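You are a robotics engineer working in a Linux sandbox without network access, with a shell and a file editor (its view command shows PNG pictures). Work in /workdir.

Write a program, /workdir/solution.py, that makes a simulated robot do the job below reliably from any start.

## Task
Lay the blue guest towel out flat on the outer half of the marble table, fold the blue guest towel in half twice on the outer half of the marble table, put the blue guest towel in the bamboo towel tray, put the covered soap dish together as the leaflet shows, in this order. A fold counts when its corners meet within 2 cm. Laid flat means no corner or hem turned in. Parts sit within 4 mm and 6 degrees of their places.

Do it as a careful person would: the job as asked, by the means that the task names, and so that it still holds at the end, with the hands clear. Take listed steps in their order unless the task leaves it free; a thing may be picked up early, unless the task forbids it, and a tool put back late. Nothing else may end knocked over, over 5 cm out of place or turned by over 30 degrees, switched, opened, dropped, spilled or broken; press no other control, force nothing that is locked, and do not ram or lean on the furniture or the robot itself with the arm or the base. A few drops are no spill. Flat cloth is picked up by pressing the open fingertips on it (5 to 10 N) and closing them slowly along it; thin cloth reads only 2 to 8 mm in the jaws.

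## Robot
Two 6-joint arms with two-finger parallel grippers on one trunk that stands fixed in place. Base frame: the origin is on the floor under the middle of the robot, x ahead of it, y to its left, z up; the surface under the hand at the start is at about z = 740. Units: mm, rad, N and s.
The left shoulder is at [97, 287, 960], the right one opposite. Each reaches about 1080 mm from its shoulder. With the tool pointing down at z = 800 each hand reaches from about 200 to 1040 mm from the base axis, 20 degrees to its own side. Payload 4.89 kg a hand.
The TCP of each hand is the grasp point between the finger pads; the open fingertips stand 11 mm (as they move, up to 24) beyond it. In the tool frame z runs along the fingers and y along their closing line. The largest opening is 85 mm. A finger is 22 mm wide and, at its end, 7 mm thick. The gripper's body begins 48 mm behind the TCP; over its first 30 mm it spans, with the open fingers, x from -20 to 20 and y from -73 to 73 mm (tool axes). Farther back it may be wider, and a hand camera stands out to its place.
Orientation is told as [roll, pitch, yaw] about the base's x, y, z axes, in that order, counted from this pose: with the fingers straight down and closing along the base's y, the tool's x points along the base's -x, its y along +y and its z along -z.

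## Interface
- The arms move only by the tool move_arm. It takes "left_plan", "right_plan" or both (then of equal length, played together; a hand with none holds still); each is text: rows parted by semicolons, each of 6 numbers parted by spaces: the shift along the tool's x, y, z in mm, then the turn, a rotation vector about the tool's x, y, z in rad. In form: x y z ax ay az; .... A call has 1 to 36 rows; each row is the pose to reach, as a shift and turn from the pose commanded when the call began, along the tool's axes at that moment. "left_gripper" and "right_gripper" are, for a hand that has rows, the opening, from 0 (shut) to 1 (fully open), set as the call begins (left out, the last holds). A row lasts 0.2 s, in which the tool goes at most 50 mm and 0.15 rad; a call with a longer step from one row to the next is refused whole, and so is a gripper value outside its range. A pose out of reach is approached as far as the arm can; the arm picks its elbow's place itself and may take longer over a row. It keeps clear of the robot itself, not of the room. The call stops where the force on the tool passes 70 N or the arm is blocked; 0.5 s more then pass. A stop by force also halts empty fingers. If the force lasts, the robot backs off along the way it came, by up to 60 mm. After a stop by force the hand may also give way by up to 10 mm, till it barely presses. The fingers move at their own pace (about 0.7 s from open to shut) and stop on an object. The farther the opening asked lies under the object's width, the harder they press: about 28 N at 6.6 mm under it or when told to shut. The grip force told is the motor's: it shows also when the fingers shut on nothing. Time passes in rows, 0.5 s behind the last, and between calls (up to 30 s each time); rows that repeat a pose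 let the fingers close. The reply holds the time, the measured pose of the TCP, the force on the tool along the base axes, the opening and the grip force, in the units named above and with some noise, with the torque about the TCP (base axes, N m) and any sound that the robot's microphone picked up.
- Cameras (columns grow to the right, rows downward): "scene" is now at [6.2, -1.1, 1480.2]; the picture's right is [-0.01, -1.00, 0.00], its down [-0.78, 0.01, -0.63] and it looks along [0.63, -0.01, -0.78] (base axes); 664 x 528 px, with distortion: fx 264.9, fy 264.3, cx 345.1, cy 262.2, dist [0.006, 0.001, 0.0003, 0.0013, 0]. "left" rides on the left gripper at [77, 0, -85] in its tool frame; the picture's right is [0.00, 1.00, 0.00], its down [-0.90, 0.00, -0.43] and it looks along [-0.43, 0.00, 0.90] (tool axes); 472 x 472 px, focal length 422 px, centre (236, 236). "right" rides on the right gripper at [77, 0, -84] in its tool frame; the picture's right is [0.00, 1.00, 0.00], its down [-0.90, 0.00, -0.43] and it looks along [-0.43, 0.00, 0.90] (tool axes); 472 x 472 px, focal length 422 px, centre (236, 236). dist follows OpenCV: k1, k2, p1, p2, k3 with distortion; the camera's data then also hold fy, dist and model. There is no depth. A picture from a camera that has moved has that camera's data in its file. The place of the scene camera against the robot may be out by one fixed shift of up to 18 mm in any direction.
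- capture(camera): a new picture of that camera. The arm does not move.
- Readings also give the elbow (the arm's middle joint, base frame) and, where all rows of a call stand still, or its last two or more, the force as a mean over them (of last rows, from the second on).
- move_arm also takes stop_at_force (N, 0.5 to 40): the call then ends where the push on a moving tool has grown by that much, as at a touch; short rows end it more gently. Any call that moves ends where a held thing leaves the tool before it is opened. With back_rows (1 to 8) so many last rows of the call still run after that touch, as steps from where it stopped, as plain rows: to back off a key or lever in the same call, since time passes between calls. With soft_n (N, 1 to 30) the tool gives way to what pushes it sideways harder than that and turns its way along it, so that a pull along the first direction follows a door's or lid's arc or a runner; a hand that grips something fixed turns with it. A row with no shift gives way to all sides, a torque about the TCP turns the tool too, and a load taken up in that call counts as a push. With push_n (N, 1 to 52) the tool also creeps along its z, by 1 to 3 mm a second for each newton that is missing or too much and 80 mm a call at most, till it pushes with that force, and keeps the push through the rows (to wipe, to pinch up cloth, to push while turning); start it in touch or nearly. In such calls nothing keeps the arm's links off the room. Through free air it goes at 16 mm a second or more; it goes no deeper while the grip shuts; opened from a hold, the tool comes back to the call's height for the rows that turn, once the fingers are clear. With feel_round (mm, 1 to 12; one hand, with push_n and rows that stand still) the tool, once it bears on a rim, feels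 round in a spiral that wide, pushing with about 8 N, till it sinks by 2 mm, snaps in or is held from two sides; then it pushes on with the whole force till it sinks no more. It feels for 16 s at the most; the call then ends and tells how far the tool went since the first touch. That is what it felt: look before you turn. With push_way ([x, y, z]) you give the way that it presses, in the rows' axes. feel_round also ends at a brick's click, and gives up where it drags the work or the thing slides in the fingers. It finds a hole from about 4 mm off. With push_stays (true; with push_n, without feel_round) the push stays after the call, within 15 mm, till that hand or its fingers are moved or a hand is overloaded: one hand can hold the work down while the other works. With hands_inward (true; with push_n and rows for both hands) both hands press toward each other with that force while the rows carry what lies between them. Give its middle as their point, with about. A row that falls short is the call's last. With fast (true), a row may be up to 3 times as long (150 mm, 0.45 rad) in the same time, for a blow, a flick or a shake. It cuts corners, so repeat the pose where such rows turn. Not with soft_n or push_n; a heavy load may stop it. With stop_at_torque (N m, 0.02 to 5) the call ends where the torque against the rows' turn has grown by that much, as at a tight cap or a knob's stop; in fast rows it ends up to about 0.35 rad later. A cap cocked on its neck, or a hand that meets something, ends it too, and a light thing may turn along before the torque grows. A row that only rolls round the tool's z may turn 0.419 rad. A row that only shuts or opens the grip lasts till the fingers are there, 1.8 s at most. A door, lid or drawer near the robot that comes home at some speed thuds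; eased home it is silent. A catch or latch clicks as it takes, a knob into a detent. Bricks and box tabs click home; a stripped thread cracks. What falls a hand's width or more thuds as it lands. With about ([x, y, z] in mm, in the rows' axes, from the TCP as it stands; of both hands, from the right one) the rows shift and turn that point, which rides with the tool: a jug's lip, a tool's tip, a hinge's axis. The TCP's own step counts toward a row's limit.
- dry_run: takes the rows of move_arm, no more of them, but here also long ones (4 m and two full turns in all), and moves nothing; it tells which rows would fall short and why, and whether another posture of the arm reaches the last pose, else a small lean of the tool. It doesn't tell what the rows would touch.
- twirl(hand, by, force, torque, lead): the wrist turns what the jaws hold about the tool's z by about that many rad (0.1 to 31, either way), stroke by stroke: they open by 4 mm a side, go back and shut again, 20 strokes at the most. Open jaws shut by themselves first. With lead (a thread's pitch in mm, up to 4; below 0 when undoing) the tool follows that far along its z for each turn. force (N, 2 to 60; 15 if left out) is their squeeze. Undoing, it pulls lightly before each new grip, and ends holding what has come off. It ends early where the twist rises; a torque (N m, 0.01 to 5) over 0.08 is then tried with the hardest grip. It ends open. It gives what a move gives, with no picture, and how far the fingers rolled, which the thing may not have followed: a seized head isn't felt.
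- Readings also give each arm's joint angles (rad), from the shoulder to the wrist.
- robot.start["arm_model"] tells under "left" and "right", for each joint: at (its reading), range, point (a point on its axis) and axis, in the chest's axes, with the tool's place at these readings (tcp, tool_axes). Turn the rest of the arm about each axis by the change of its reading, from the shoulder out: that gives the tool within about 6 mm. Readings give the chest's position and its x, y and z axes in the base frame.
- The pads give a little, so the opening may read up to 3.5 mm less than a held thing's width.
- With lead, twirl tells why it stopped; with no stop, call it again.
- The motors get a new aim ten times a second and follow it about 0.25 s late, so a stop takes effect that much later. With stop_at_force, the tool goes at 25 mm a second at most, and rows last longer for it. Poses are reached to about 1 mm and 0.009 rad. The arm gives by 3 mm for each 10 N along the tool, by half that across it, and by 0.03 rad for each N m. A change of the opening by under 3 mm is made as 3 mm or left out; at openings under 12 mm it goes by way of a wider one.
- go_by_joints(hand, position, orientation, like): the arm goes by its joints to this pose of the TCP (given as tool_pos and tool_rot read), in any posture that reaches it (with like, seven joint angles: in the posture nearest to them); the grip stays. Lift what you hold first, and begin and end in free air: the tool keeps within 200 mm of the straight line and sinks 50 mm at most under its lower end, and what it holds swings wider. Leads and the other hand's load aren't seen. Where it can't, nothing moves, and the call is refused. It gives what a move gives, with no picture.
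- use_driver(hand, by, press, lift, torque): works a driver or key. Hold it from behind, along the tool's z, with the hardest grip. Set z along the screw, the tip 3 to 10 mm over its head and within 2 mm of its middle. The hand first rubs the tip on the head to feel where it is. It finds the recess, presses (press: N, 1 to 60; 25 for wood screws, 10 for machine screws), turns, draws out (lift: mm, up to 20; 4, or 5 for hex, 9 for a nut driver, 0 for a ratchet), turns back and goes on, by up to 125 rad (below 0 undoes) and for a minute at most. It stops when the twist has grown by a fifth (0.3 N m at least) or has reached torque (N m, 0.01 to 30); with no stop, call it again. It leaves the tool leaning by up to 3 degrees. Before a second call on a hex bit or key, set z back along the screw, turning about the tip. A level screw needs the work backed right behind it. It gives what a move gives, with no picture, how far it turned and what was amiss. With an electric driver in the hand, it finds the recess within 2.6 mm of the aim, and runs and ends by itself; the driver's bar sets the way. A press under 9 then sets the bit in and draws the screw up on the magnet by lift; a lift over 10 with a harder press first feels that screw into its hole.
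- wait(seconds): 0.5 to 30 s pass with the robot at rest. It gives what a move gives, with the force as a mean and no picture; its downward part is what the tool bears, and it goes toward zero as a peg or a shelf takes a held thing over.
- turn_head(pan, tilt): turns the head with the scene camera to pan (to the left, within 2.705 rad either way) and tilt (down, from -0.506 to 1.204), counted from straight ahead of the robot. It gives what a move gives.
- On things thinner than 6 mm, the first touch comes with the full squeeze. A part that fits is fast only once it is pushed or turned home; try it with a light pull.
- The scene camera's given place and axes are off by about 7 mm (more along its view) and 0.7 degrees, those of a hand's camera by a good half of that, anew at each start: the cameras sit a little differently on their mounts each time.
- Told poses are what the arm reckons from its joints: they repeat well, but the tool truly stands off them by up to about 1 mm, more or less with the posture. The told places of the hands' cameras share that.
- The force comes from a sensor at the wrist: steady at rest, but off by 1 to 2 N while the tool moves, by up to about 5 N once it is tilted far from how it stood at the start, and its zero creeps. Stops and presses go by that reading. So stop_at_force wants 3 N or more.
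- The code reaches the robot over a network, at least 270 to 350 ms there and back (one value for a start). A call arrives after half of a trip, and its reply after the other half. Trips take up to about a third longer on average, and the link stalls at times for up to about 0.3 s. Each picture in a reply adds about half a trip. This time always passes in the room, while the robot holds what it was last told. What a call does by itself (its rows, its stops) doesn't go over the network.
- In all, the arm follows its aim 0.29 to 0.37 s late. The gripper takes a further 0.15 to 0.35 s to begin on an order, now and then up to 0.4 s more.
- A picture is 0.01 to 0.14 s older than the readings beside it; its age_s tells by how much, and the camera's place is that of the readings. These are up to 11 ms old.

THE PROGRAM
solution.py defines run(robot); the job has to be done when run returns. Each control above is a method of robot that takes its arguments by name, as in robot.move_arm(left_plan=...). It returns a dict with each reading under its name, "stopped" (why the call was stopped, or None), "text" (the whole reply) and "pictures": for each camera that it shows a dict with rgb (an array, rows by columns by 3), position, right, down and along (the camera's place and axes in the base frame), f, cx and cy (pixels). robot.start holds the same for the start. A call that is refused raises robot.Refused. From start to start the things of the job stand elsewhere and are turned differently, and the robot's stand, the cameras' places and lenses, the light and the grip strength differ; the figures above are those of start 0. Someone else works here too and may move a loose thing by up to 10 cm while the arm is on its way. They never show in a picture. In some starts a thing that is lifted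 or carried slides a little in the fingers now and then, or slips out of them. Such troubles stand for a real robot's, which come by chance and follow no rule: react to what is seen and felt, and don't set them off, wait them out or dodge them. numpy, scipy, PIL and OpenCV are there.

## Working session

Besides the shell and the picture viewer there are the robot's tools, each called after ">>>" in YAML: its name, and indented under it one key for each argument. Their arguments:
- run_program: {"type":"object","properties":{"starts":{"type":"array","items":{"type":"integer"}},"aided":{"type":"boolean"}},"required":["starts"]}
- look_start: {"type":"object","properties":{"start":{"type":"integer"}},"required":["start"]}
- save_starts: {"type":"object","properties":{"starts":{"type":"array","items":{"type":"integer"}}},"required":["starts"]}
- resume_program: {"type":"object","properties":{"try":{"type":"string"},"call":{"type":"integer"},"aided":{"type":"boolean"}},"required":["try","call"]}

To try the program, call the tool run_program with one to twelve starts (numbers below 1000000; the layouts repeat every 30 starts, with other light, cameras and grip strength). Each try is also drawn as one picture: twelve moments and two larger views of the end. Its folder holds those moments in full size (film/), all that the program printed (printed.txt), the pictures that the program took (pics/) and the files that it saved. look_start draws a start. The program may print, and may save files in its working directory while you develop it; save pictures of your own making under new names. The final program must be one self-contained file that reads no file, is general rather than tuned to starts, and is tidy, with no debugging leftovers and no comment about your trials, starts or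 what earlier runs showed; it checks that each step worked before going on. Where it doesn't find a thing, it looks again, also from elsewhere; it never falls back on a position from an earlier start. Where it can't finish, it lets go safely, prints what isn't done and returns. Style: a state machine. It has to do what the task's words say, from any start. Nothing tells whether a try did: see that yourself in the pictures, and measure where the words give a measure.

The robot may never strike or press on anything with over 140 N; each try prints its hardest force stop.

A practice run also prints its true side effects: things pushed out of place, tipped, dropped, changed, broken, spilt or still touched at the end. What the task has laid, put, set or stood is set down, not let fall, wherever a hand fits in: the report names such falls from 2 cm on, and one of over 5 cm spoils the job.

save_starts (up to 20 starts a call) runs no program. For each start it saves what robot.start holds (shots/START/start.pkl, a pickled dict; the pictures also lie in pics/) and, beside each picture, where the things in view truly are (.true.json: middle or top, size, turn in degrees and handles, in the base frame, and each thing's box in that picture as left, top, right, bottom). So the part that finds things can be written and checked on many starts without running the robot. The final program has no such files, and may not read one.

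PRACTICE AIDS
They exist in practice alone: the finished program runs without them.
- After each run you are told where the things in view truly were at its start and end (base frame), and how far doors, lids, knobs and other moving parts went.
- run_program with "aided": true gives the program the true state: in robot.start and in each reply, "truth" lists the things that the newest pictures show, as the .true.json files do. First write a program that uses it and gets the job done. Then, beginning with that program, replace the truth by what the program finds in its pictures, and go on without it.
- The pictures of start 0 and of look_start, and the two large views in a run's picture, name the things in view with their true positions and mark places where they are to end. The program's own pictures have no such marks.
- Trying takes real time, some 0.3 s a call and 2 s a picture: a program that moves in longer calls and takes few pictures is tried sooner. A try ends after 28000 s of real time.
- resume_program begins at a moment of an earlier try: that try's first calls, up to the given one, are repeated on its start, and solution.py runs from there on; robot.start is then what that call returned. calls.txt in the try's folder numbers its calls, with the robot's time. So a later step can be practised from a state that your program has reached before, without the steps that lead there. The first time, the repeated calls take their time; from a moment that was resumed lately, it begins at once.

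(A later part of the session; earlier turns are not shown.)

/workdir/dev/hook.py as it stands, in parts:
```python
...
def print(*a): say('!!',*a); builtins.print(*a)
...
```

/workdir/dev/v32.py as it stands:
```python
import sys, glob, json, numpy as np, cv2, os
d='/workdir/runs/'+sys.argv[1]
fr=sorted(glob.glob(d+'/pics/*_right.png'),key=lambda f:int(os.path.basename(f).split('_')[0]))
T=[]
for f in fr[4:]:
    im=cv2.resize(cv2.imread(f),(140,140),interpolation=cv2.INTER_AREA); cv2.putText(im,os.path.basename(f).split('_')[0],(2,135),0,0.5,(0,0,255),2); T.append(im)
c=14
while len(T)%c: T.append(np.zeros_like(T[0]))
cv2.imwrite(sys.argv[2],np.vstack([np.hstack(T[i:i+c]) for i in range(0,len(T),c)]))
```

```bash
cd /workdir && python3 - <<'E'
import numpy as np, itertools
C={124:[[490,-428,753],[489,-413,749],[489,-414,766],[492,-427,759]],
125:[[433,-377,755],[433,-365,749],[425,-361,769],[429,-373,759]],
126:[[534,-382,754],[534,-378,749],[529,-368,767],[533,-381,760]],
127:[[428,-325,754],[428,-315,749],[421,-319,767],[429,-324,760]],
128:[[535,-445,754],[534,-434,749],[535,-436,768],[535,-444,760]],
129:[[532,-402,754],[531,-390,749],[526,-386,766],[528,-402,759]],
130:[[390,-459,758],[387,-458,749],[381,-441,770],[387,-458,765]],
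135:[[598,-288,754],[601,-278,749],[590,-272,767],[593,-282,757]],
137:[[523,-453,755],[523,-438,749],[518,-437,768],[518,-452,761]],
139:[[524,-294,754],[531,-288,749],[521,-285,768],[525,-297,760]],
142:[[529,-333,749],[537,-346,751],[532,-348,756],[533,-347,762]],
147:[[466,-247,754],[467,-238,749],[466,-234,767],[466,-245,760]]}
for k,c in C.items():
    c=np.array(c,float)
    p=max(np.linalg.norm(a[:2]-b[:2]) for a,b in itertools.combinations(c,2))
    d=max(np.linalg.norm(a-b) for a,b in itertools.combinations(c,2))
    print(k,round(p,1),round(d,1))
E
cat runs/034_start142/printed.txt; python3 dev/v31.py 034; cat dev/v31.py | head -60
```

```text
124 15.0 19.1
125 17.9 22.7
126 14.9 21.2
127 10.0 19.7
128 11.0 19.1
129 17.1 20.9
130 20.1 27.7
135 17.9 22.1
137 16.8 21.2
139 12.6 21.7
142 15.3 19.5
147 13.0 18.5
Interrupted: the left hand fell short
Interrupted: stopped in row 3 (left hand): the force on the tool passed its limit at 98 N (the readings are from after the stop); the commanded pose is now the measured one
Interrupted: stopped in row 4 (left hand): the force on the tool passed its limit at 82 N (the readings are from after the stop); the commanded pose is now the measured one
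Interrupted: stopped in row 12 (right hand): the held thing left the tool; the commanded pose is now the measured one
124 [(array([0.4, 0.9, 1.4]), 0.0), (array([0.1, 1.9, 1. ]), -0.4)]
125 [(array([-0.4, -0.4,  0.9]), 0.6), (array([-0. ,  2.3,  1.7]), 0.3)]
126 [(array([ 0.4, -1.5,  0.2]), 0.5), (array([0. , 0.9, 1.6]), -0.6)]
127 [(array([ 1.2, -1. ,  0.9]), 0.4), (array([0.8, 1.7, 1.2]), -0.2)]
128 [(array([0.1, 1.4, 1.7]), 0.8), (array([0. , 3. , 3.4]), -0.3)]
129 [(array([1.6, 1.1, 0.8]), 0.1), (array([1.2, 1.7, 1.8]), -0.2)]
130 [(array([ 0.9, -0.8,  1.5]), 0.1), (array([1.1, 0.7, 1.9]), -0.7)]
135 [(array([ 4.3, -0.4,  0.5]), 0.2), (array([3. , 1.3, 1.3]), 0.4)]
137 [(array([0.7, 0.7, 1.2]), -0.2), (array([-0.2,  2.4,  1.8]), -0.1)]
139 [(array([-0.7,  0.5,  0.5]), 0.1), (array([-0.2,  2.1,  1.2]), -0.9)]
142 [(array([ 0.2, -0.4,  1.3]), 0.4), (array([0.8, 0.8, 1.5]), 0.1)]
147 [(array([ 1.1, -2.2,  0.9]), 0.1), (array([1.8, 0.8, 2. ]), -0.5)]
import sys, glob, json, numpy as np, cv2, importlib.util, os
sp=importlib.util.spec_from_file_location('S','/workdir/dev/final_b.py'); S=importlib.util.module_from_spec(sp); sp.loader.exec_module(S)
np.set_printoptions(precision=1,suppress=True)
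run=sys.argv[1]; tiles=[]; flats=[]
def pic(f):
    d=json.load(open(f[:-4]+'.json')); d['rgb']=cv2.imread(f)[...,::-1]; return d
TX={}
for s in range(30):
    for f in glob.glob('/workdir/shots/%d/pics/*.true.json'%s):
        for t in json.load(open(f))['things']:
            if t['name']=='china soap dish': TX[s]=t['centre']
for d in sorted(glob.glob('/workdir/runs/%s_start*'%run)):
    n=int(d.split('start')[-1]); fs=sorted(glob.glob(d+'/pics/*_left.png'),key=lambda f:int(os.path.basename(f).split('_')[0]))
    cal=max((S.calibrate(pic(f)) for f in fs[1:4]),key=lambda c:c.share)
    last=S.View(pic(fs[-1]),cal); dish=TX.get(n%30)
    if dish is None: dish=last.locate(np.array([236,236-0.17*422]),758)
    dish=S.level(S.at(dish,748),np.pi/2)
    for f in fs[::-1][:22]:
        v=S.View(pic(f),cal)
        if abs(S.distance(v.camera.place,S.DISH.middle(dish))-215)>8: continue
        fits=[S.SOAP.fit([v],S.compose(dish,p.seat),(10,10,2,.04,.04,.2)) for p in S.PARTS[1:3]]
        if min(q for _,q in fits)>0.45:
            print(n,[( (S.SOAP.middle(p)-S.SOAP.middle(S.compose(dish,P.seat))), round(float(np.degrees(S.wrap(S.heading(p.axes[:,0]),np.pi))),1)) for (p,q),P in zip(fits,S.PARTS[1:3])])
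            im=cv2.imread(f)[10:310,60:410].copy(); cv2.putText(im,str(n),(5,25),0,0.8,(0,0,255),2); tiles.append(im); break
    else: print(n,'no soap picture')
    fr=sorted(glob.glob(d+'/pics/*_right.png'),key=lambda f:int(os.path.basename(f).split('_')[0]))
    P=[(f,pic(f)) for f in fr]
    k=[i for i,(f,p) in enumerate(P) if 1215<p['position'][2]<1275 and 0.12<p['along'][1]<0.3 and p['right'][1]>0.9]
    k=[i for i in k if i+4<len(P) and abs(P[i+1][1]['right'][0])>0.9 and P[i+1][1]['position'][2]>1080]
    if k:
        i=k[-1]; im=np.hstack([cv2.resize(cv2.imread(P[j][0]),(236,236),interpolation=cv2.INTER_AREA) for j in (i,i+4)]); cv2.putText(im,str(n),(5,25),0,0.8,(0,0,255),2); flats.append(im)
for T,name in ((tiles,'v'),(flats,'w')):
    c=4 if name=='v' else 3
    while len(T)%c: T.append(np.zeros_like(T[0]))
    cv2.imwrite('/tmp/%s.png'%name,np.vstack([np.hstack(T[i:i+c]) for i in range(0,len(T),c)]))
```

```bash
cd /workdir && for s in 124 125 126 127 128 129 130 135 137 139 147; do echo == $s; cat runs/034_start$s/printed.txt; done; ls runs/034_start142; head -c 1500 runs/034_start142/calls.txt
```

```text
== 124
== 125
Interrupted: stopped in row 5 (left hand): the held thing left the tool; the commanded pose is now the measured one
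== 126
== 127
== 128
== 129
== 130
== 135
== 137
== 139
== 147
calls.txt
film
film.png
pics
printed.txt
solution.py
1 2.8 s move_arm
2 3.1 s capture
3 3.8 s capture
4 6.1 s move_arm
5 6.5 s capture
6 7.2 s capture
7 10.1 s move_arm
8 10.4 s capture
9 13.5 s move_arm
10 15.2 s move_arm
11 17.9 s move_arm
12 19.6 s move_arm
13 21.2 s move_arm
14 22.5 s move_arm
15 24.4 s move_arm
16 24.7 s capture
17 28.0 s move_arm
18 28.4 s capture
19 29.1 s capture
20 30.0 s dry_run
21 33.5 s move_arm
22 33.9 s capture
23 34.4 s capture
24 36.5 s move_arm
25 38.0 s move_arm
26 41.7 s move_arm
27 45.1 s move_arm
28 47.8 s move_arm
29 51.5 s move_arm
30 55.9 s move_arm
31 61.8 s move_arm
32 64.9 s move_arm
33 66.4 s move_arm
34 67.7 s move_arm
35 72.6 s move_arm
36 73.0 s capture
37 73.5 s capture
38 74.3 s dry_run
39 79.5 s move_arm
40 79.8 s capture
41 80.3 s capture
42 82.5 s move_arm
43 84.0 s move_arm
44 85.5 s move_arm
45 88.6 s move_arm
46 95.0 s move_arm
47 96.4 s wait
48 99.0 s move_arm
49 100.5 s move_arm
50 102.0 s move_arm
51 103.4 s move_arm
52 104.5 s move_arm
53 106.0 s move_arm
54 107.1 s move_arm
55 108.6 s move_arm
56 109.7 s move_arm
57 112.4 s move_arm
58 120.2 s move_arm
59 121.9 s move_arm
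60 123.4 s move_arm
61 124.7 s move_arm
62 127.8 s move_arm
63 128.1 s capture
64 128.6 s capture
65 129.5 s dry_run
66 132.1 s move_arm
67 132.4 s capture
68 132.9 s capture
69 135.0 s move_arm
70 136.5 s move_arm
71 139.6 s move_arm
72 142.9 s move_arm
73 145.1 s move_arm
74 147.5 s move_arm
75 154.1 s move_arm
76 158.1 s move_arm
77 159.6 s move_arm
78 160.9 s move_arm
79 163.7 s move_arm
80 164.0
```

View /workdir/runs/034_start142/film.png

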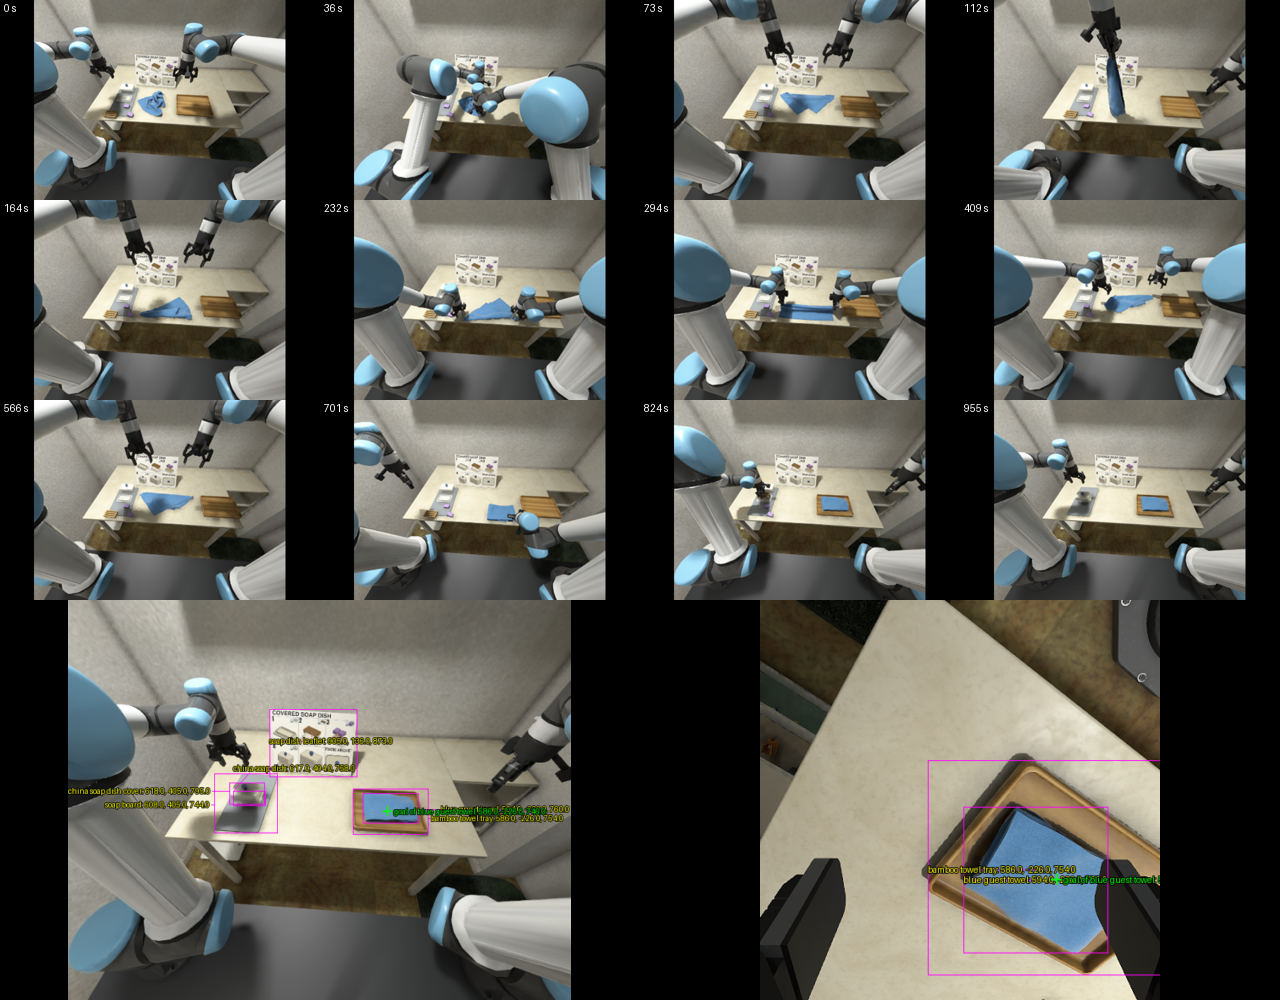

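```bash
cd /workdir && python3 dev/t31.py 034_start142; python3 dev/v32.py 034_start142 /tmp/c142.png; sed -n 1,330p runs/034_start142/calls.txt | awk '{printf "%s:%s:%s ", $1,$2,$4} END{print ""}'
```

```text
front 397 limit 277
023  tips [606. 281.]0.30X [460.  50.]0.35 [735.  73.]0.40 [557.  25.]0.43 [714. 130.]0.47
      [735.  73.] [460.  50.] len 276 head 5 hem False relyaw [99, -81]
      [714. 130.] [460.  50.] len 266 head 17 hem False relyaw [142, -81]
      [735.  73.] [557.  25.] len 184 head 15 hem False relyaw [99, -73]
      chosen [718.  76.] [470.  61.]
049  tips [ 696. -246.]0.26 [683. 275.]0.29X [488. -76.]0.30 [472.  84.]0.33 [710. 218.]0.40
      [710. 218.] [ 696. -246.] len 464 head 88 hem True relyaw [-79, 29]
      [488. -76.] [ 696. -246.] len 269 head 141 hem True relyaw [131, -150]
      [710. 218.] [472.  84.] len 273 head 29 hem False relyaw [-79, 48]
      chosen [505. -75.] [ 688. -235.]
084  tips [656. 232.]0.27 [ 505. -162.]0.35 [ 650. -128.]0.37 [492.   1.]0.37 [ 596. -155.]0.43
      [656. 232.] [492.   1.] len 283 head 55 hem True relyaw [8, 62]
      [656. 232.] [ 650. -128.] len 360 head 89 hem False relyaw [8, 39]
      [492.   1.] [ 596. -155.] len 187 head 124 hem False relyaw [123, -173]
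      chosen [657. 217.] [ 510. -147.]
105  tips [ 676. -109.]0.30 [460. 227.]0.32 [ 438. -186.]0.34
      [460. 227.] [ 438. -186.] len 413 head 87 hem True relyaw [25, -80]
      [460. 227.] [ 676. -109.] len 399 head 123 hem False relyaw [25, 63]
      [ 676. -109.] [ 438. -186.] len 250 head 18 hem False relyaw [110, -80]
      chosen [463. 212.] [ 662. -104.]
125  tips [672. 239.]0.29 [ 472. -156.]0.30 [ 673. -124.]0.32 [706. 182.]0.35 [497.  69.]0.38
      [ 673. -124.] [ 472. -156.] len 203 head 9 hem False relyaw [75, -64]
      [497.  69.] [ 472. -156.] len 226 head 83 hem False relyaw [105, 115]
      [672. 239.] [ 673. -124.] len 363 head 90 hem False relyaw [-6, 27]
      chosen [667. 225.] [ 485. -147.]
146  tips [414. 186.]0.29 [ 427. -256.]0.30 [ 666. -111.]0.31 [604.  17.]0.44
      [414. 186.] [ 666. -111.] len 390 head 130 hem False relyaw [37, 67]
      [ 666. -111.] [ 427. -256.] len 279 head 31 hem False relyaw [115, -40]
      [414. 186.] [ 427. -256.] len 443 head 92 hem False relyaw [37, -40]
      chosen [418. 171.] [ 652. -108.]
165 flat tips [ 419. -211.]0.29 [712. 224.]0.30 [ 704. -206.]0.32 [424. 230.]0.33
220  tips [431.  33.]0.30 [573.  24.]0.34 [ 424. -197.]0.34 [ 566. -197.]0.35
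      [431.  33.] [ 424. -197.] len 229 head 88 hem False relyaw [72, 121]
      [573.  24.] [ 566. -197.] len 220 head 88 hem False relyaw [162, 32]
      [431.  33.] [ 566. -197.] len 266 head 120 hem False relyaw [-107, 32]
235  tips [ 661. -237.]0.27 [680. 127.]0.37 [572. 211.]0.38 [488.  66.]0.42 [ 596. -159.]0.43
      [680. 127.] [ 661. -237.] len 364 head 87 hem False relyaw [-62, -29]
      [680. 127.] [488.  66.] len 201 head 18 hem False relyaw [-62, 64]
      [488.  66.] [ 596. -159.] len 249 head 116 hem False relyaw [125, 124]
      chosen [567. 197.] [ 668. -221.]
254  tips [ 670. -241.]0.28 [714. 251.]0.33 [ 544. -146.]0.35 [568. 147.]0.40
      [568. 147.] [ 544. -146.] len 294 head 85 hem True relyaw [99, 102]
      [714. 251.] [568. 147.] len 179 head 36 hem False relyaw [-10, 48]
      [568. 147.] [ 670. -241.] len 401 head 105 hem False relyaw [99, -30]
      chosen [592. 161.] [ 559. -140.]
274  tips [ 632. -125.]0.31 [ 461. -250.]0.34 [633.  98.]0.36 [424. 215.]0.36 [587. 172.]0.43
      [ 632. -125.] [ 461. -250.] len 212 head 36 hem False relyaw [110, -17]
      [424. 215.] [ 632. -125.] len 399 head 121 hem False relyaw [76, 59]
      [633.  98.] [ 461. -250.] len 388 head 64 hem False relyaw [-80, -17]
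      chosen [ 616. -122.] [ 467. -235.]
295  tips [677. 230.]0.29 [ 496. -245.]0.29 [ 566. -243.]0.37 [531. 149.]0.44 [691.  54.]0.46
      [691.  54.] [ 496. -245.] len 357 head 57 hem False relyaw [-67, -53]
      [677. 230.] [691.  54.] len 177 head 94 hem False relyaw [160, 64]
      [691.  54.] [ 566. -243.] len 322 head 67 hem False relyaw [112, 27]
      chosen [685. 170.] [ 506. -235.]
314  tips [ 686. -236.]0.22 [684. 279.]0.28X [463. 110.]0.33 [523. -58.]0.46
      [463. 110.] [523. -58.] len 179 head 110 hem False relyaw [103, 78]
      [463. 110.] [ 686. -236.] len 412 head 123 hem False relyaw [103, 24]
      [523. -58.] [ 686. -236.] len 242 head 133 hem False relyaw [135, -155]
      chosen [478. 108.] [ 679. -223.]
332  tips [ 422. -226.]0.29 [730. 184.]0.31 [ 701. -257.]0.31 [438. 188.]0.32
      [ 701. -257.] [ 422. -226.] len 281 head -6 hem True relyaw [73, -62]
      [730. 184.] [438. 188.] len 292 head -1 hem True relyaw [-35, 1]
      [730. 184.] [ 701. -257.] len 442 head 86 hem True relyaw [-35, 31]
      chosen [718. 173.] [ 693. -244.]
350 flat tips [ 421. -222.]0.29 [701. 223.]0.30 [416. 218.]0.32 [ 709. -211.]0.33
1:2.8:move_arm 2:3.1:capture 3:3.8:capture 4:6.1:move_arm 5:6.5:capture 6:7.2:capture 7:10.1:move_arm 8:10.4:capture 9:13.5:move_arm 10:15.2:move_arm 11:17.9:move_arm 12:19.6:move_arm 13:21.2:move_arm 14:22.5:move_arm 15:24.4:move_arm 16:24.7:capture 17:28.0:move_arm 18:28.4:capture 19:29.1:capture 20:30.0:dry_run 21:33.5:move_arm 22:33.9:capture 23:34.4:capture 24:36.5:move_arm 25:38.0:move_arm 26:41.7:move_arm 27:45.1:move_arm 28:47.8:move_arm 29:51.5:move_arm 30:55.9:move_arm 31:61.8:move_arm 32:64.9:move_arm 33:66.4:move_arm 34:67.7:move_arm 35:72.6:move_arm 36:73.0:capture 37:73.5:capture 38:74.3:dry_run 39:79.5:move_arm 40:79.8:capture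 41:80.3:capture 42:82.5:move_arm 43:84.0:move_arm 44:85.5:move_arm 45:88.6:move_arm 46:95.0:move_arm 47:96.4:wait 48:99.0:move_arm 49:100.5:move_arm 50:102.0:move_arm 51:103.4:move_arm 52:104.5:move_arm 53:106.0:move_arm 54:107.1:move_arm 55:108.6:move_arm 56:109.7:move_arm 57:112.4:move_arm 58:120.2:move_arm 59:121.9:move_arm 60:123.4:move_arm 61:124.7:move_arm 62:127.8:move_arm 63:128.1:capture 64:128.6:capture 65:129.5:dry_run 66:132.1:move_arm 67:132.4:capture 68:132.9:capture 69:135.0:move_arm 70:136.5:move_arm 71:139.6:move_arm 72:142.9:move_arm 73:145.1:move_arm 74:147.5:move_arm 75:154.1:move_arm 76:158.1:move_arm 77:159.6:move_arm 78:160.9:move_arm 79:163.7:move_arm 80:164.0:capture 81:164.5:capture 82:165.4:dry_run 83:168.9:move_arm 84:169.2:capture 85:169.8:capture 86:171.7:move_arm 87:173.2:move_arm 88:179.3:move_arm 89:182.5:move_arm 90:184.2:move_arm 91:186.9:move_arm 92:195.1:move_arm 93:196.8:move_arm 94:198.3:move_arm 95:199.6:move_arm 96:202.7:move_arm 97:203.0:capture 98:203.5:capture 99:204.3:dry_run 100:206.8:move_arm 101:207.2:capture 102:207.7:capture 103:209.7:move_arm 104:211.2:move_arm 105:212.7:move_arm 106:216.4:move_arm 107:219.9:move_arm 108:221.2:move_arm 109:224.2:move_arm 110:230.7:move_arm 111:232.4:move_arm 112:233.9:move_arm 113:235.3:move_arm 114:238.0:move_arm 115:238.3:capture 116:238.8:capture 117:239.6:dry_run 118:243.3:move_arm 119:243.6:capture 120:244.2:capture 121:246.3:move_arm 122:247.8:move_arm 123:250.3:move_arm 124:253.7:move_arm 125:256.1:move_arm 126:258.2:move_arm 127:265.0:move_arm 128:267.5:move_arm 129:269.0:move_arm 130:270.4:move_arm 131:273.2:move_arm 132:273.5:capture 133:274.1:capture 134:278.1:move_arm 135:278.4:capture 136:278.9:capture 137:281.9:move_arm 138:283.8:move_arm 139:285.3:move_arm 140:287.4:move_arm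 141:291.0:move_arm 142:291.3:capture 143:291.9:capture 144:294.0:move_arm 145:294.4:capture 146:294.9:capture 147:297.3:move_arm 148:301.0:move_arm 149:303.3:move_arm 150:305.2:move_arm 151:305.6:capture 152:306.1:capture 153:309.3:move_arm 154:312.4:move_arm 155:314.2:move_arm 156:315.7:move_arm 157:317.2:move_arm 158:320.3:move_arm 159:324.8:move_arm 160:325.1:capture 161:327.7:move_arm 162:328.0:capture 163:330.8:move_arm 164:332.5:move_arm 165:334.8:move_arm 166:336.1:move_arm 167:340.4:move_arm 168:343.3:move_arm 169:343.7:capture 170:344.6:dry_run 171:347.4:move_arm 172:347.7:capture 173:348.2:dry_run 174:351.7:move_arm 175:352.1:capture 176:352.6:dry_run 177:355.9:move_arm 178:356.3:capture 179:362.9:move_arm 180:367.0:move_arm 181:367.4:capture 182:367.9:capture 183:370.9:move_arm 184:373.8:move_arm 185:374.9:move_arm 186:378.1:move_arm 187:384.2:move_arm 188:387.7:move_arm 189:388.8:move_arm 190:396.8:move_arm 191:399.1:move_arm 192:400.6:move_arm 193:401.9:move_arm 194:404.9:move_arm 195:405.3:capture 196:405.8:capture 197:406.6:dry_run 198:409.1:move_arm 199:409.5:capture 200:410.0:capture 201:412.1:move_arm 202:413.6:move_arm 203:419.7:move_arm 204:423.0:move_arm 205:424.1:move_arm 206:427.1:move_arm 207:433.0:move_arm 208:436.8:move_arm 209:438.3:move_arm 210:439.6:move_arm 211:442.3:move_arm 212:442.6:capture 213:443.2:capture 214:443.9:dry_run 215:448.5:move_arm 216:448.8:capture 217:449.4:capture 218:451.3:move_arm 219:452.8:move_arm 220:456.3:move_arm 221:460.2:move_arm 222:463.0:move_arm 223:466.1:move_arm 224:470.4:move_arm 225:476.9:move_arm 226:478.6:move_arm 227:480.2:move_arm 228:481.5:move_arm 229:486.2:move_arm 230:486.5:capture 231:487.1:capture 232:487.8:dry_run 233:491.1:move_arm 234:491.5:capture 235:492.0:capture 236:493.9:move_arm 237:495.6:move_arm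 238:498.1:move_arm 239:501.6:move_arm 240:503.3:move_arm 241:505.0:move_arm 242:506.5:move_arm 243:508.1:move_arm 244:511.2:move_arm 245:519.1:move_arm 246:520.8:move_arm 247:522.3:move_arm 248:523.6:move_arm 249:526.6:move_arm 250:526.9:capture 251:527.4:capture 252:528.2:dry_run 253:531.9:move_arm 254:532.2:capture 255:532.8:capture 256:534.7:move_arm 257:536.2:move_arm 258:542.4:move_arm 259:546.4:move_arm 260:547.7:move_arm 261:550.6:move_arm 262:556.5:move_arm 263:559.9:move_arm 264:561.4:move_arm 265:562.7:move_arm 266:565.6:move_arm 267:565.9:capture 268:566.4:capture 269:567.2:dry_run 270:570.8:move_arm 271:571.1:capture 272:571.6:capture 273:573.5:move_arm 274:575.1:move_arm 275:581.2:move_arm 276:584.9:move_arm 277:587.0:move_arm 278:588.5:move_arm 279:595.1:move_arm 280:597.4:move_arm 281:598.9:move_arm 282:600.2:move_arm 283:602.9:move_arm 284:603.3:capture 285:603.8:capture 286:604.6:dry_run 287:607.3:move_arm 288:607.6:capture 289:608.2:capture 290:610.1:move_arm 291:611.8:move_arm 292:614.5:move_arm 293:618.0:move_arm 294:619.2:move_arm 295:621.1:move_arm 296:627.0:move_arm 297:628.7:move_arm 298:630.2:move_arm 299:631.5:move_arm 300:634.4:move_arm 301:634.7:capture 302:635.3:capture 303:639.2:move_arm 304:639.6:capture 305:640.1:capture 306:642.5:move_arm 307:644.2:move_arm 308:645.7:move_arm 309:647.2:move_arm 310:649.7:move_arm 311:653.3:move_arm 312:653.6:capture 313:654.1:capture 314:656.1:move_arm 315:656.4:capture 316:657.0:capture 317:659.3:move_arm 318:661.7:move_arm 319:664.0:move_arm 320:665.9:move_arm 321:666.2:capture 322:666.8:capture 323:669.9:move_arm 324:673.8:move_arm 325:676.4:move_arm 326:677.9:move_arm 327:680.8:move_arm 328:685.3:move_arm 329:685.6:capture 330:688.4:move_arm 
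```

```bash
cd /workdir && sed -n 990,1640p solution.py
```

```text
    """Legs that lay hanging cloth down: its hem is drawn along the floor for run, then the rest is paid out.

    ends and axes give each hand's last fingertip place and orientation, last its height over the floor.
    """
    stations = ((-run, length + 40, 45), (-run, length + 12, 30), (15 - run, length - 15, 15),
                (0.12 * length, length - 30, step), (0.44 * length, 0.68 * length, step),
                (0.72 * length, 0.33 * length, step), (length - 30, last + 16, step), (length, last, 12))
    return [Leg({hand: reaching(hand, at(end + way * (along - length), floor + max(height, last)), axes[hand])
                 for hand, end in ends.items()}, pace) for along, height, pace in stations]


# ---------------------------------------------------------------- the job

STEPS = ('lay the towel out flat', 'fold the towel in half', 'fold the towel in half again',
         'put the towel in the tray', 'put the soap dish together')

OUTLOOKS = ((400, 120), (520, 120), (340, -30), (460, 270))
CORNERS_MEET = 20.0
ROOM = 578.0                # free length of table that laying the towel out takes
EDGE_MARGIN = 22.0          # between the table's front edge and the towel
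WIDEST_SWING = 2.3          # of a held edge that the wrists can follow without twisting the cloth
LIGHT_PINCHES = ((34.0, 4.0), (26.0, 3.0), (40.0, 6.0))     # openings and forces for taking one layer only

# A fold's flap is pinched bite from its hem and inset from its side, and laid down at height. Each hand ends off
# its mark by (short, outward), so that the inner layers, which go round the tighter bend, end level with the outer.
Fold = namedtuple('Fold', 'length opening least bite inset held height swing off')
FIRST_FOLD = Fold(length=TOWEL_WIDTH, opening=44.0, least=1.2, bite=36.0, inset=18.0, held=(16.0, 50.0),
                  height=16.0, swing=0.0, off={'left': (5.5, -9.0), 'right': (0.0, 14.0)})
SECOND_FOLD = Fold(length=TOWEL_LENGTH, opening=60.0, least=5.6, bite=50.0, inset=55.0, held=(51.0, 51.0),
                   height=29.0, swing=0.4, off={'left': (1.0, -1.0), 'right': (1.0, -1.0)})
Flap = namedtuple('Flap', 'corner target outward')

OVERHANG = 27.0             # of the folded towel's corners over the table's edge, for a finger to get under them
CLAMP_YAW = 0.06            # keeps the gripper's body off that edge
CLAMP_BITE = 32.0
CLAMP_LEANS = (0.85, 0.75)

Part = namedtuple('Part', 'name shape seat closing width depth hover')
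PARTS = (
    Part('drain grid', GRID, level((0, 0, 8)), 1, 56.0, 10.0, 26.0),
    Part('first soap', SOAP, level((23.5, 0, 30), np.pi / 2), 0, 46.0, 16.0, 25.0),
    Part('second soap', SOAP, level((-23.5, 0, 30), np.pi / 2), 0, 46.0, 16.0, 25.0),
    Part('cover', COVER, level((0, 0, 7.5)), 0, 22.0, 16.0, 62.0),
)
IN_FINGERS = {              # how far a held part may have slid and turned, along and about its own axes
    GRID: (5, 0.3, 3, 0.02, 0.08, 0.01),
    SOAP: (0.3, 5, 3, 0.02, 0.02, 0.01),
    COVER: (1, 5, 3, 0.08, 0.02, 0.06),
}


def grasp_on(part, pose, back=np.zeros(3)):
    """The left tool's pose for holding a part that lies in this pose, or for standing back from that."""
    axes = pose.axes @ downward(0.0 if part.closing else np.pi / 2)
    return reaching('left', to_base(pose, UP * (part.shape.size[2] - part.depth)) + back, axes, part.width)


def turned_for(part, pose, yaw):
    """Of the part's two equal poses, half a turn apart, the one held with the tool's yaw nearer to yaw."""
    if -grasp_on(part, pose).axes[:, 0] @ turn(yaw * UP)[:, 0] >= 0:
        return pose
    return compose(pose, level(np.zeros(3), np.pi))


def sits(shape, pose, seat, tolerance):
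    offset = shape.middle(pose) - shape.middle(seat)
    yaw = wrap(heading(pose.axes[:, 0]) - heading(seat.axes[:, 0]), np.pi)
    return distance(offset[:2], 0) < tolerance and abs(offset[2]) < 4 and abs(yaw) < 0.07 and tilt_of(pose) < 0.1


def clamping(tips, angle):
    """Poses that bring the lower finger along the table's edge under overhanging cloth, and close on it there."""
    axes = downward(-CLAMP_YAW, 0, angle)
    forward = unit(at(axes[:, 2], 0))
    stations = ((-55, 70, OPEN), (-55, -19, OPEN), (0, -30, OPEN), (0, -10, 48), (0, 5, 14))
    return [Pose(tips + along * forward + height * UP - axes @ (0, -opening / 2, fingertip(opening)), axes)
            for along, height, opening in stations]


def rank_pairs(cloth, tips, by_span):
    """Pairs of tips, ordered by how likely they are two free corners on one edge, or by their span."""
    pairs = []
    for index, one in enumerate(tips):
        for other in tips[:index]:
            left, right = sorted((one, other), key=lambda tip: -tip.place @ (0.6, 1, 0))
            span = at(left.place - right.place, 0)
            length, aside = distance(span, 0), (left.place - cloth.middle) @ np.cross(unit(span), UP)
            cost = left.clutter + right.clutter + 0.0003 * (left.place[0] + right.place[0])
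            cost += 0.2 * (abs(aside) < 35) + 0.2 * (aside < 0 and length > TOWEL_WIDTH + 25)
            cost += 0.4 * (length > TOWEL_LENGTH + 25) - 0.3 * cloth.hem_between(left.place, right.place)
            cost += 0.45 * (length < TOWEL_WIDTH + 25 and heading(span) > WIDEST_SWING)
            if length > 170:
                pairs.append((cost - by_span * length / 100, {'left': left, 'right': right}))
    return [pair for _, pair in sorted(pairs, key=lambda entry: entry[0])]


class Hold:
    """How the hands hold two corners of the towel, from picking them up to laying them down."""

    def __init__(self, tips, middle):
        self.tips = tips
        self.span = at(tips['left'].place - tips['right'].place, 0)
        self.side = np.sign(np.cross(self.span, tips['left'].place - middle)[2]) or 1.0
        self.long_edge = distance(self.span, 0) > TOWEL_WIDTH + 25
        self.finger = {hand: -np.sign(self.inward(hand)[1]) for hand in HANDS}
        self.grasps = {hand: reaching(hand, at(tip.place + 16 * tip.inward, TABLE_Z + 9),
                                      self.facing(hand, tip.inward), 52) for hand, tip in tips.items()}

    def way(self):
        """The direction in which the towel is laid down."""
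        return -self.side * AHEAD if self.long_edge else self.side * LEFT

    def across(self):
        return LEFT if self.long_edge else AHEAD

    def inward(self, hand):
        return unit(-self.way() - SIDE[hand] * self.across())

    def facing(self, hand, inward):
        return downward(heading(self.finger[hand] * inward) + np.pi / 2)

    def axes(self):
        return {hand: self.facing(hand, self.inward(hand)) for hand in HANDS}

    def hanging(self, centre, direction, half):
        return {hand: reaching(hand, centre + SIDE[hand] * half * direction, axes)
                for hand, axes in self.axes().items()}


class Job:
    """The state machine. Each state is a method that returns the next one."""

    def __init__(self, robot):
        self.arms = Arms(robot)
        self.done = self.stops = 0
        self.tries = {}
        self.front = self.middle_y = self.limit = None
        self.tray = self.tray_home = self.board = self.dish = self.held = None
        self.view = self.cloth = self.hold = self.ends = self.places = None
        self.tried, self.layings, self.in_line, self.crease = [], 0, False, None
        self.loose, self.origins, self.missed = {}, {}, []
        self.seated = 0
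        self.resume = self.survey

    def run(self):
        state = self.survey
        try:
            while state:
                try:
                    state = state()
                except Interrupted as stop:
                    print('Interrupted:', stop)
                    state = self.recover
        except Trouble as trouble:
            print('Giving up:', trouble)
            self.leave()
        for step in STEPS[self.done:]:
            print('Not done:', step)

    def attempt(self, what, limit):
        """Count one more attempt at something. Returns how many went before it."""
        before = self.tries.get(what, 0)
        if before >= limit:
            raise Trouble('could not ' + what)
        self.tries[what] = before + 1
        return before

    # ------------------------------------------------------------ finding things

    def overlook(self, places):
        """Pictures of the whole depth of the table's outer half, for each hand from above its y."""
        return self.arms.look_from({hand: Pose(np.array([self.front + 85, y, 1250]), downward())
                                    for hand, y in places.items()})

    def search(self, name, hand, y, find):
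        for shift in (0, 110, -60, 220):
            found = find(self.overlook({hand: y + SIDE[hand] * shift}))
            if found:
                return found
        raise Trouble('cannot find the ' + name)

    def search_tray(self, y):
        self.tray = self.search('tray', 'right', y, lambda views: find_tray(views, self.front))

    def survey(self):
        x, y = OUTLOOKS[self.attempt('find the table and the towel', len(OUTLOOKS))]
        views = self.arms.look_from({hand: Pose(np.array([x, y + 210 * SIDE[hand], 1250.0]), downward())
                                     for hand in HANDS})
        self.front = find_front_edge(views)
        if self.front is None:
            return self.survey
        self.cloth = find_cloth(views, (self.front + 200, y), TABLE_Z + 20, (380, 900), 2.0)
        return self.find_surroundings if self.cloth else self.survey

    def find_surroundings(self):
        y = self.cloth.middle[1]
        views = self.overlook({'left': y + 320, 'right': y - 300})
        self.tray = find_tray(views[1:], self.front)
        if not self.tray:
            self.search_tray(y - 300)
        self.tray_home = self.tray
        self.board = find_board(views[:1], self.front)
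        if not self.board:
            self.board = self.search('soap board', 'left', y + 320, lambda more: find_board(more, self.front))
            views = self.overlook({'left': self.board.place[1]})
        things = [(BOARD, self.board)]
        for shift in (None, -70, 50):
            view = self.overlook({'left': self.board.place[1] + shift})[0] if shift else views[0]
            parts = [(shape, pose) for shape in (SOAP, GRID) for pose in spot(shape, view, self.front, self.board)]
            things += [(shape, pose) for shape, pose in parts if pose.place[0] < self.front + 380]
            if len(parts) == sum(part.shape in (SOAP, GRID) for part in PARTS):
                break
        self.limit = min(to_base(pose, shape.vertices)[:, 1].min() for shape, pose in things)
        self.middle_y = self.limit - 45 - TOWEL_LENGTH / 2
        return self.make_room

    # ------------------------------------------------------------ the tray

    def sight_tray(self):
        self.arms.rise(['right'], 900)
        view, = self.arms.look_from({'right': viewpoint('right', self.tray.place - 40 * LEFT, 400, downward())})
        tray, share = TRAY.fit([view], self.tray, STANDING, (10, 5, 2))
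        if share > 0.55:
            self.tray = tray
        else:
            self.search_tray(self.tray.place[1])

    def slide_tray(self, goal):
        """Take the tray by its right wall and slide it to the goal. Returns whether it was found to be there."""
        arms = self.arms
        self.sight_tray()
        if distance(self.tray.place, goal.place) < 12:
            return True
        wall = Pose(np.array([3 - TRAY.size[0] / 2, 0, 38]), downward(-np.pi / 2))
        grasp = compose(self.tray, wall)
        arms.move(Leg({'right': shifted(grasp, 60 * UP)}), Leg({'right': grasp}, 25), grip={'right': 30})
        arms.stay(['right'], opening=0)
        if 3 < arms.opening('right') < 12:
            arms.move(Leg({'right': compose(goal, wall)}, 25))
            self.tray = goal
        arms.release(['right'], 30)
        return False

    def make_room(self):
        """Slide the tray aside for the time that the towel needs the table."""
        self.resume = self.make_room
        self.attempt('slide the tray aside', 5)
        excess = to_base(self.tray_home, TRAY.vertices)[:, 1].max() - (self.limit - ROOM)
        goal = shifted(self.tray_home, -max(excess, 0) * LEFT)
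        return self.inspect_towel if self.slide_tray(goal) else self.make_room

    def return_tray(self):
        self.resume = self.return_tray
        self.attempt('slide the tray back', 5)
        return self.find_dish if self.slide_tray(self.tray_home) else self.return_tray

    # ------------------------------------------------------------ laying the towel out

    def look_at_towel(self, middle):
        poses = {}
        for hand, side in SIDE.items():
            target = np.array([middle[0], side * max(side * middle[1] + 55, -220), TABLE_Z])
            poses[hand] = viewpoint(hand, target, 540, downward(0, 0.12, -0.2 * side))
        self.arms.rise(HANDS, 880)
        farther = max(HANDS, key=lambda hand: -SIDE[hand] * (self.arms.aim[hand].place[1] - middle[1]))
        if abs(self.arms.aim['left'].place[1] - self.arms.aim['right'].place[1]) < 220:
            self.arms.move(Leg({farther: poses[farther]}), grip={farther: OPEN})
        return self.arms.look_from(poses)

    def find_towel(self):
        """Look for the towel on the table and in the tray. Returns the closest pair of pictures."""
        for shift in (0, -330, 120):
            middle = np.array([self.front + 175, self.middle_y + shift, TABLE_Z])
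            views = self.look_at_towel(middle)
            self.cloth = find_cloth(views, middle, TABLE_Z + LAYER)
            if self.cloth:
                break
        else:
            raise Trouble('cannot find the towel')
        if not self.cloth.whole:
            views += self.look_at_towel(self.cloth.middle)
            self.cloth = find_cloth(views, self.cloth.middle, TABLE_Z + LAYER) or self.cloth
        return views[-2:]

    def over_tray(self, points, margin=0.0):
        return (abs(to_own(self.tray, points)[..., :2]) < TRAY.size[:2] / 2 + margin).all(-1)

    def room_to_pinch(self, points):
        """Which points lie over the bare table, clear of its edge, the tray and the soap things."""
        return (points[..., 0] > self.front + 8) & (points[..., 1] < self.limit - 35) & ~self.over_tray(points, 40)

    def distrust(self, tip):
        """The tip, rated worse if it was held last or has been tried in vain."""
        count = sum(distance(tip.place[:2], place[:2]) < 70 for place in self.tried)
        return tip._replace(clutter=tip.clutter + 0.15 * count)

    def spans_crease(self, pair):
        """Whether two tips are the ends of a diagonal just laid down. Laying it again would change nothing."""
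        return bool(self.crease) and all(distance(pair[hand].place[:2], self.crease[hand][:2]) < 70 for hand in HANDS)

    def inspect_towel(self):
        self.resume, self.done, self.stops = self.inspect_towel, 0, 0
        self.attempt('lay the towel out flat', 64)
< truncated lines 304-386 >
...no more than the top layer near a tip, so that the folds fall open when the towel is lifted."""
        self.attempt('bring out the corners of the towel', 22)
        arms, cloth = self.arms, self.cloth
        points = cloth.chart.points[cloth.depth > min(26, 0.7 * cloth.depth.max())]
        points = points[self.room_to_pinch(points - 25 * AHEAD) | self.over_tray(points, -50)]
        if not len(points):
            raise Trouble('cannot get hold of the towel')
        tip = min(map(self.distrust, cloth.tips()), key=lambda tip: tip.clutter + tip.place @ (0.002, 0.001, 0),
                  default=Tip(cloth.middle, LEFT, 0))
        point = points[np.linalg.norm(points - tip.place, axis=1).argmin()]
        self.tried.append(tip.place)
        hand, idle = HANDS if point[1] > 0 else HANDS[::-1]
        self.park(idle)
        above = reaching(hand, at(point, TABLE_Z + 60), downward(), LIGHT_PINCHES[0][0])
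        arms.move(Leg({hand: shifted(above, 100 * UP)}), Leg({hand: above}), grip={hand: LIGHT_PINCHES[0][0]})
        for opening, force in LIGHT_PINCHES:
            arms.stay([hand], opening=opening)
            arms.feel(Leg({hand: reaching(hand, at(point, TABLE_Z), downward(), opening)}, 5), 3)
            arms.stay([hand], 2, opening=0, push_n=force)
            if arms.holds(hand) and arms.opening(hand) < 6:
                return self.lay_in_line
            arms.release([hand], opening, 25)
        return self.inspect_towel

    def lay_in_line(self):
        """Let the towel hang from one hand and lay it down at full length. Its trailing tip is then a corner."""
        arms = self.arms
        hand, idle = HANDS if arms.holds('left') else HANDS[::-1]
        if not arms.holds(hand):
            return self.inspect_towel
        if arms.holds(idle):
            arms.release([idle], 45)
        arms.move(Leg({hand: reaching(hand, at(arms.fingertips(hand), TABLE_Z + 500), arms.aim[hand].axes)}, 40))
        self.park(idle)
        line = np.array([150, 450 * SIDE[hand], 0])
        start = np.array([self.front + 115, self.middle_y - 15 - 240 * SIDE[hand], 0])
        stations = ((0, 540, 45), (0.06, 505, 15), (0.16, 470, 15), (0.97, 35, 36), (1, 18, 12))
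        arms.move(*[Leg({hand: reaching(hand, at(start + share * line, TABLE_Z + height), downward())}, step)
                    for share, height, step in stations])
        self.tried, self.layings, self.in_line, self.crease = [start + line] * 2, 0, True, None
        arms.release([hand], 45)
        return self.inspect_towel

    # ------------------------------------------------------------ folding

    def look_at_ends(self, places, along, away, z):
        """Each hand looks closely at its end of the towel. Returns what each sees of it."""
        views = self.arms.look_from({hand: viewpoint(hand, at(places[hand], z) - 40 * SIDE[hand] * along, away,
                                                     downward(heading(-SIDE[hand] * along))) for hand in HANDS})
        return {hand: find_cloth([view], places[hand], z, (420, 320), 1.0) for hand, view in zip(HANDS, views)}

    def sight_target(self, hand, flap, way, z):
        """From the hand that holds a flap: the corner that it is to meet, and how far the fold is from that."""
        cloth = find_cloth([self.arms.look(hand)], flap.target - 100 * way, z, (480, 480), 1.0)
        corner, flaw = cloth.corner(way, flap.outward, flap.target) if cloth else (None, np.inf)
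        if flaw > 25 or distance(corner[:2], flap.target[:2]) > 35:
            return None, None
        border = cloth.outline[abs((corner - cloth.outline) @ flap.outward - 10) < 25]
        return corner, ((corner - border) @ way).max()

    def fold_over(self, fold, way, flaps, z):
        """Take the towel by the corners of one hem and lay them on the corners across the fold.

        How much cloth the fingers have taken in shows on the way, from where the fold forms.
        """
        arms = self.arms
        axes = {hand: closing_along(way, heading(-flap.outward)) for hand, flap in flaps.items()}
        grips = {hand: at(flap.corner + (fold.bite - fold.opening / 2) * way - fold.inset * flap.outward, z + 2)
                 for hand, flap in flaps.items()}
        poses = {hand: reaching(hand, grips[hand], axes[hand], fold.opening) for hand in flaps}
        arms.move(Leg({hand: shifted(pose, 120 * UP) for hand, pose in poses.items()}),
                  grip={hand: fold.opening for hand in flaps})
        if not arms.pinch(poses, fold.opening, fold.least):
            return False
        held = {hand: np.mean(fold.held) for hand in flaps}
        flaps = {hand: flap._replace(target=grips[hand] + (fold.length - held[hand]) * way + flap.outward * (
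            (flap.target - grips[hand]) @ flap.outward)) for hand, flap in flaps.items()}

        def stations(*rows):
            legs = []
            for ahead, height, tilt, swing, step in rows:
                poses = {}
                for hand, flap in flaps.items():
                    free, (short, aside) = fold.length / 2 - held[hand], fold.off[hand]
                    end = flap.target - (held[hand] + short) * way + (aside - fold.inset) * flap.outward
                    place = at(grips[hand] + (end - grips[hand]) * ahead / 2, TABLE_Z + max(height * free, fold.height))
                    swung = turn(swing * fold.swing * np.cross(way, flap.outward)) @ axes[hand]
                    poses[hand] = reaching(hand, place, lean(swung, -way, tilt))
                legs.append(Leg(poses, step))
            return legs

        arms.move(*stations((0.1, 0.25, 0, 0.3, 12), (0.45, 0.6, 0, 1, 24), (0.95, 0.9, 0.1, 1, 24),
                            (1.35, 0.83, 0.22, 0.8, 20)), hold=1)
        for hand, flap in flaps.items():
            corner, reach = self.sight_target(hand, flap, way, z)
            if reach:
                tips = arms.fingertips(hand)
                hanging = np.hypot((tips - corner) @ way + reach, tips[2] - TABLE_Z)
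                held[hand] = float(np.clip(fold.length - reach - hanging, *fold.held))
                flaps[hand] = flap._replace(target=corner)
        arms.move(*stations((1.48, 0.78, 0.2, 0.7, 18), (1.72, 0.56, 0.15, 0.6, 18)), hold=1)
        for hand, flap in flaps.items():
            corner, reach = self.sight_target(hand, flap, way, z)
            if reach:
                flaps[hand] = flap._replace(target=corner)
        arms.move(*stations((1.9, 0.32, 0, 0.4, 14), (2.0, 0, 0, 0, 8)))
        arms.stay(flaps, opening=50)
        arms.move(*[Leg({hand: shifted(arms.aim[hand], ahead * way + up * UP) for hand in flaps}, 15)
                    for ahead, up in ((6, 12), (50, 22), (55, 50))])
        return True

    def fold_lengthwise(self):
        """Fold the far hem onto the near one."""
        along, z = self.cloth.lengthwise(), TABLE_Z + LAYER
        way = np.cross(UP, along)
        places = {hand: self.cloth.box.place + SIDE[hand] * along * self.cloth.length / 2 for hand in HANDS}
        flaps = {}
        for hand, cloth in self.look_at_ends(places, along, 390, z).items():
            outward = SIDE[hand] * along
            found = [cloth.corner(side, outward, places[hand] + side * TOWEL_WIDTH / 2)
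                     for side in (-way, way) if cloth]
            if not found or max(flaw for _, flaw in found) > 20:
                return self.inspect_towel
            flaps[hand] = Flap(found[0][0], found[1][0], outward)
        if not self.fold_over(FIRST_FOLD, way, flaps, z):
            return self.inspect_towel
        self.places = {hand: flap.target - 95 * way for hand, flap in flaps.items()}
        return self.check_strip

    def check_strip(self):
        """Halves that miss each other make the strip wider than half the towel.

        Where one end flares more than the other, the second fold is to go by the crease rather than by the corner.
        """
        along, z = unit(self.places['left'] - self.places['right']), TABLE_Z + 1.5 * LAYER
        outward = np.cross(UP, along)
        self.ends, flare = {}, 0.0
        for hand, cloth in self.look_at_ends(self.places, along, 290, z).items():
            end = cloth and cloth.end(SIDE[hand] * along)
            if not end:
                return self.inspect_towel
            corner, flaw = cloth.corner(outward, SIDE[hand] * along, end.middle + outward * end.width / 2)
            if flaw > 30 or not 135 < end.width < 150 or cloth.shows_inner_hem():
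                return self.inspect_towel
            self.ends[hand] = corner
            flare += SIDE[hand] * ((corner - end.middle) @ outward + end.width / 2)
        self.ends['left'] = self.ends['left'] - 0.75 * flare * outward
        if distance(*self.ends.values()) > TOWEL_LENGTH + 18:
            return self.inspect_towel
        self.done = 2
        return self.fold_across if self.ends['left'][1] < self.limit - 22 else self.draw_strip_aside

    def draw_strip_aside(self):
        """Make room for a finger between the strip's left end and the soap things."""
        self.attempt('draw the towel clear of the soap things', 6)
        along = unit(self.ends['left'] - self.ends['right'])
        shift = (self.limit - 40 - self.ends['left'][1]) * along
        spot = at(self.ends['right'] + 90 * along + TOWEL_WIDTH / 4 * np.cross(along, UP), TABLE_Z + 2.5 * LAYER)
        self.slide_towel(spot, spot, spot + shift)
        self.places = {hand: place + shift for hand, place in self.places.items()}
        return self.check_strip

    def fold_across(self):
        """Fold the strip's left end onto its right one."""
        self.attempt('fold the towel in half again', 8)
        way = unit(self.ends['right'] - self.ends['left'])
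        flap = Flap(self.ends['left'], self.ends['right'], np.cross(way, UP))
        hand, idle = HANDS if self.ends['left'][1] + self.ends['right'][1] > 0 else HANDS[::-1]
        self.park(idle)
        if not self.fold_over(SECOND_FOLD, way, {hand: flap}, TABLE_Z + 1.5 * LAYER):
            return self.check_strip
        if hand == 'left':
            self.park(hand)
        self.look_at_stack(flap.target - 112 * way - 75 * flap.outward, TABLE_Z)
        return self.check_stack

    def look_at_stack(self, middle, floor, pitch=0.2):
        for away in (340, 480):
            self.view, = self.arms.look_from({'right': viewpoint('right', at(middle, floor), away, downward(0, pitch))})
            self.cloth = find_cloth([self.view], middle, floor + 2 * LAYER, (500, 560), 1.0)
            if self.cloth and self.cloth.whole:
                break
            middle = self.cloth.middle if self.cloth else middle

    def find_stack(self):
        self.find_towel()
        self.park('left')
        self.look_at_stack(self.cloth.middle, TRAY_FLOOR if self.over_tray(self.cloth.middle) else TABLE_Z)
        return self.check_stack

    def look_at_corner(self, corner):
        """Close pictures of the folded towel's open corner: from before its long side, above, and beside it."""
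        views = []
        for yaw, pitch in ((-0.2, -0.6), (0.6, 0.2), (1.35, -0.6)):
            for rise in (0, 0.15, 0.3, 0.5):
                axes = corner.axes @ downward(yaw, pitch + rise)
                poses = {'right': viewpoint('right', to_base(corner, (6, 8, 12)), 190, axes)}
                if self.arms.can_do(Leg(poses)):
                    views += self.arms.look_from(poses)
                    break
        if not views:
            raise Interrupted('cannot get near the corners of the towel')
        return views

    def stack_is_neat(self):
        """Whether the folded towel has half its length and width, and its four corners are seen to meet."""
        cloth = self.cloth
        if not (cloth and cloth.whole and -15 < cloth.length - TOWEL_LENGTH / 2 < 17
                and -10 < cloth.width - TOWEL_WIDTH / 2 < 17) or cloth.shows_inner_hem():
            return False
        corner = level(at(self.open_corner(), cloth.middle[2] - 2 * LAYER), heading(cloth.lengthwise()) - np.pi / 2)
        spread = Layers(self.look_at_corner(corner), corner).spread()
        return spread < CORNERS_MEET - 0.8 + 0.4 * self.tries['fold the towel in half again']

    def check_stack(self):
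        if not self.stack_is_neat():
            return self.inspect_towel
        self.resume, self.done = self.find_stack, 3
        if self.over_tray(self.cloth.outline, 5).all():
            self.done = 4
            return self.return_tray
        if self.over_tray(self.cloth.outline).any():
            return self.inspect_towel
        self.sight_tray()
        return self.slide_to_edge

    def open_corner(self):
        """The corner of the folded towel where its own four corners lie."""
        along = self.cloth.lengthwise()
        outward = np.cross(UP, along)
        guess = self.cloth.box.place + outward * self.cloth.width / 2 - along * self.cloth.length / 2
        corner, flaw = self.cloth.corner(outward, -along, guess)
        return corner if flaw < 30 else guess

    def slide_towel(self, spot, pivot, goal, yaw=0.0):
        """Press on a spot of the folded towel and slide it so that the pivot comes to the goal, turning it by yaw."""
        arms, start = self.arms, reaching('right', spot, downward(), OPEN)
        arms.move(Leg({'right': shifted(start, 50 * UP)}), Leg({'right': start}, 25), grip={'right': OPEN})
        arms.press(['right'], 8)
        end = compose(level(at(goal, 0), yaw), shifted(arms.aim['right'], -at(pivot, 0)))
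        stop = arms.play(arms.rows([Leg({'right': end}, 12)]), push_n=8)
        if stop:
            raise Interrupted(stop)
        arms.play({'right': [shifted(arms.aim['right'], 25 * UP)]})     # may stop where the splayed fingers spring back
        arms.rise(['right'], 840)

    def slide_to_edge(self):
        """Bring the folded towel's corners out over the table's edge, where the right hand has room."""
        self.attempt('slide the towel to the edge', 10)
        corner = self.open_corner()
        goal = np.array([self.front - OVERHANG, min(self.limit - 255, 60), 0])
        spot = at(self.cloth.middle + 15 * unit(at(goal - corner, 0)), TABLE_Z + 4 * LAYER)
        self.slide_towel(spot, corner, goal, np.pi / 2 - heading(self.cloth.lengthwise()))
        self.look_at_stack(goal + (75, 80, 0), TABLE_Z, 0.3)
        if not self.cloth:
            return self.inspect_towel
        self.front = sight_front_edge(self.view, self.front, goal[1] - 100, goal[1] - 25)
        return self.stow if abs(self.front - self.open_corner()[0] - OVERHANG) < 6 else self.slide_to_edge

    def stow(self):
        """Clamp the four corners from above and below and lay the towel into the tray with a drag."""
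        self.attempt('put the towel in the tray', 4)
        arms = self.arms
        tips = np.array([self.front - 20, self.open_corner()[1] + CLAMP_BITE, TABLE_Z])
        paths = (clamping(tips, angle) for angle in CLAMP_LEANS)
        path = next((path for path in paths
```

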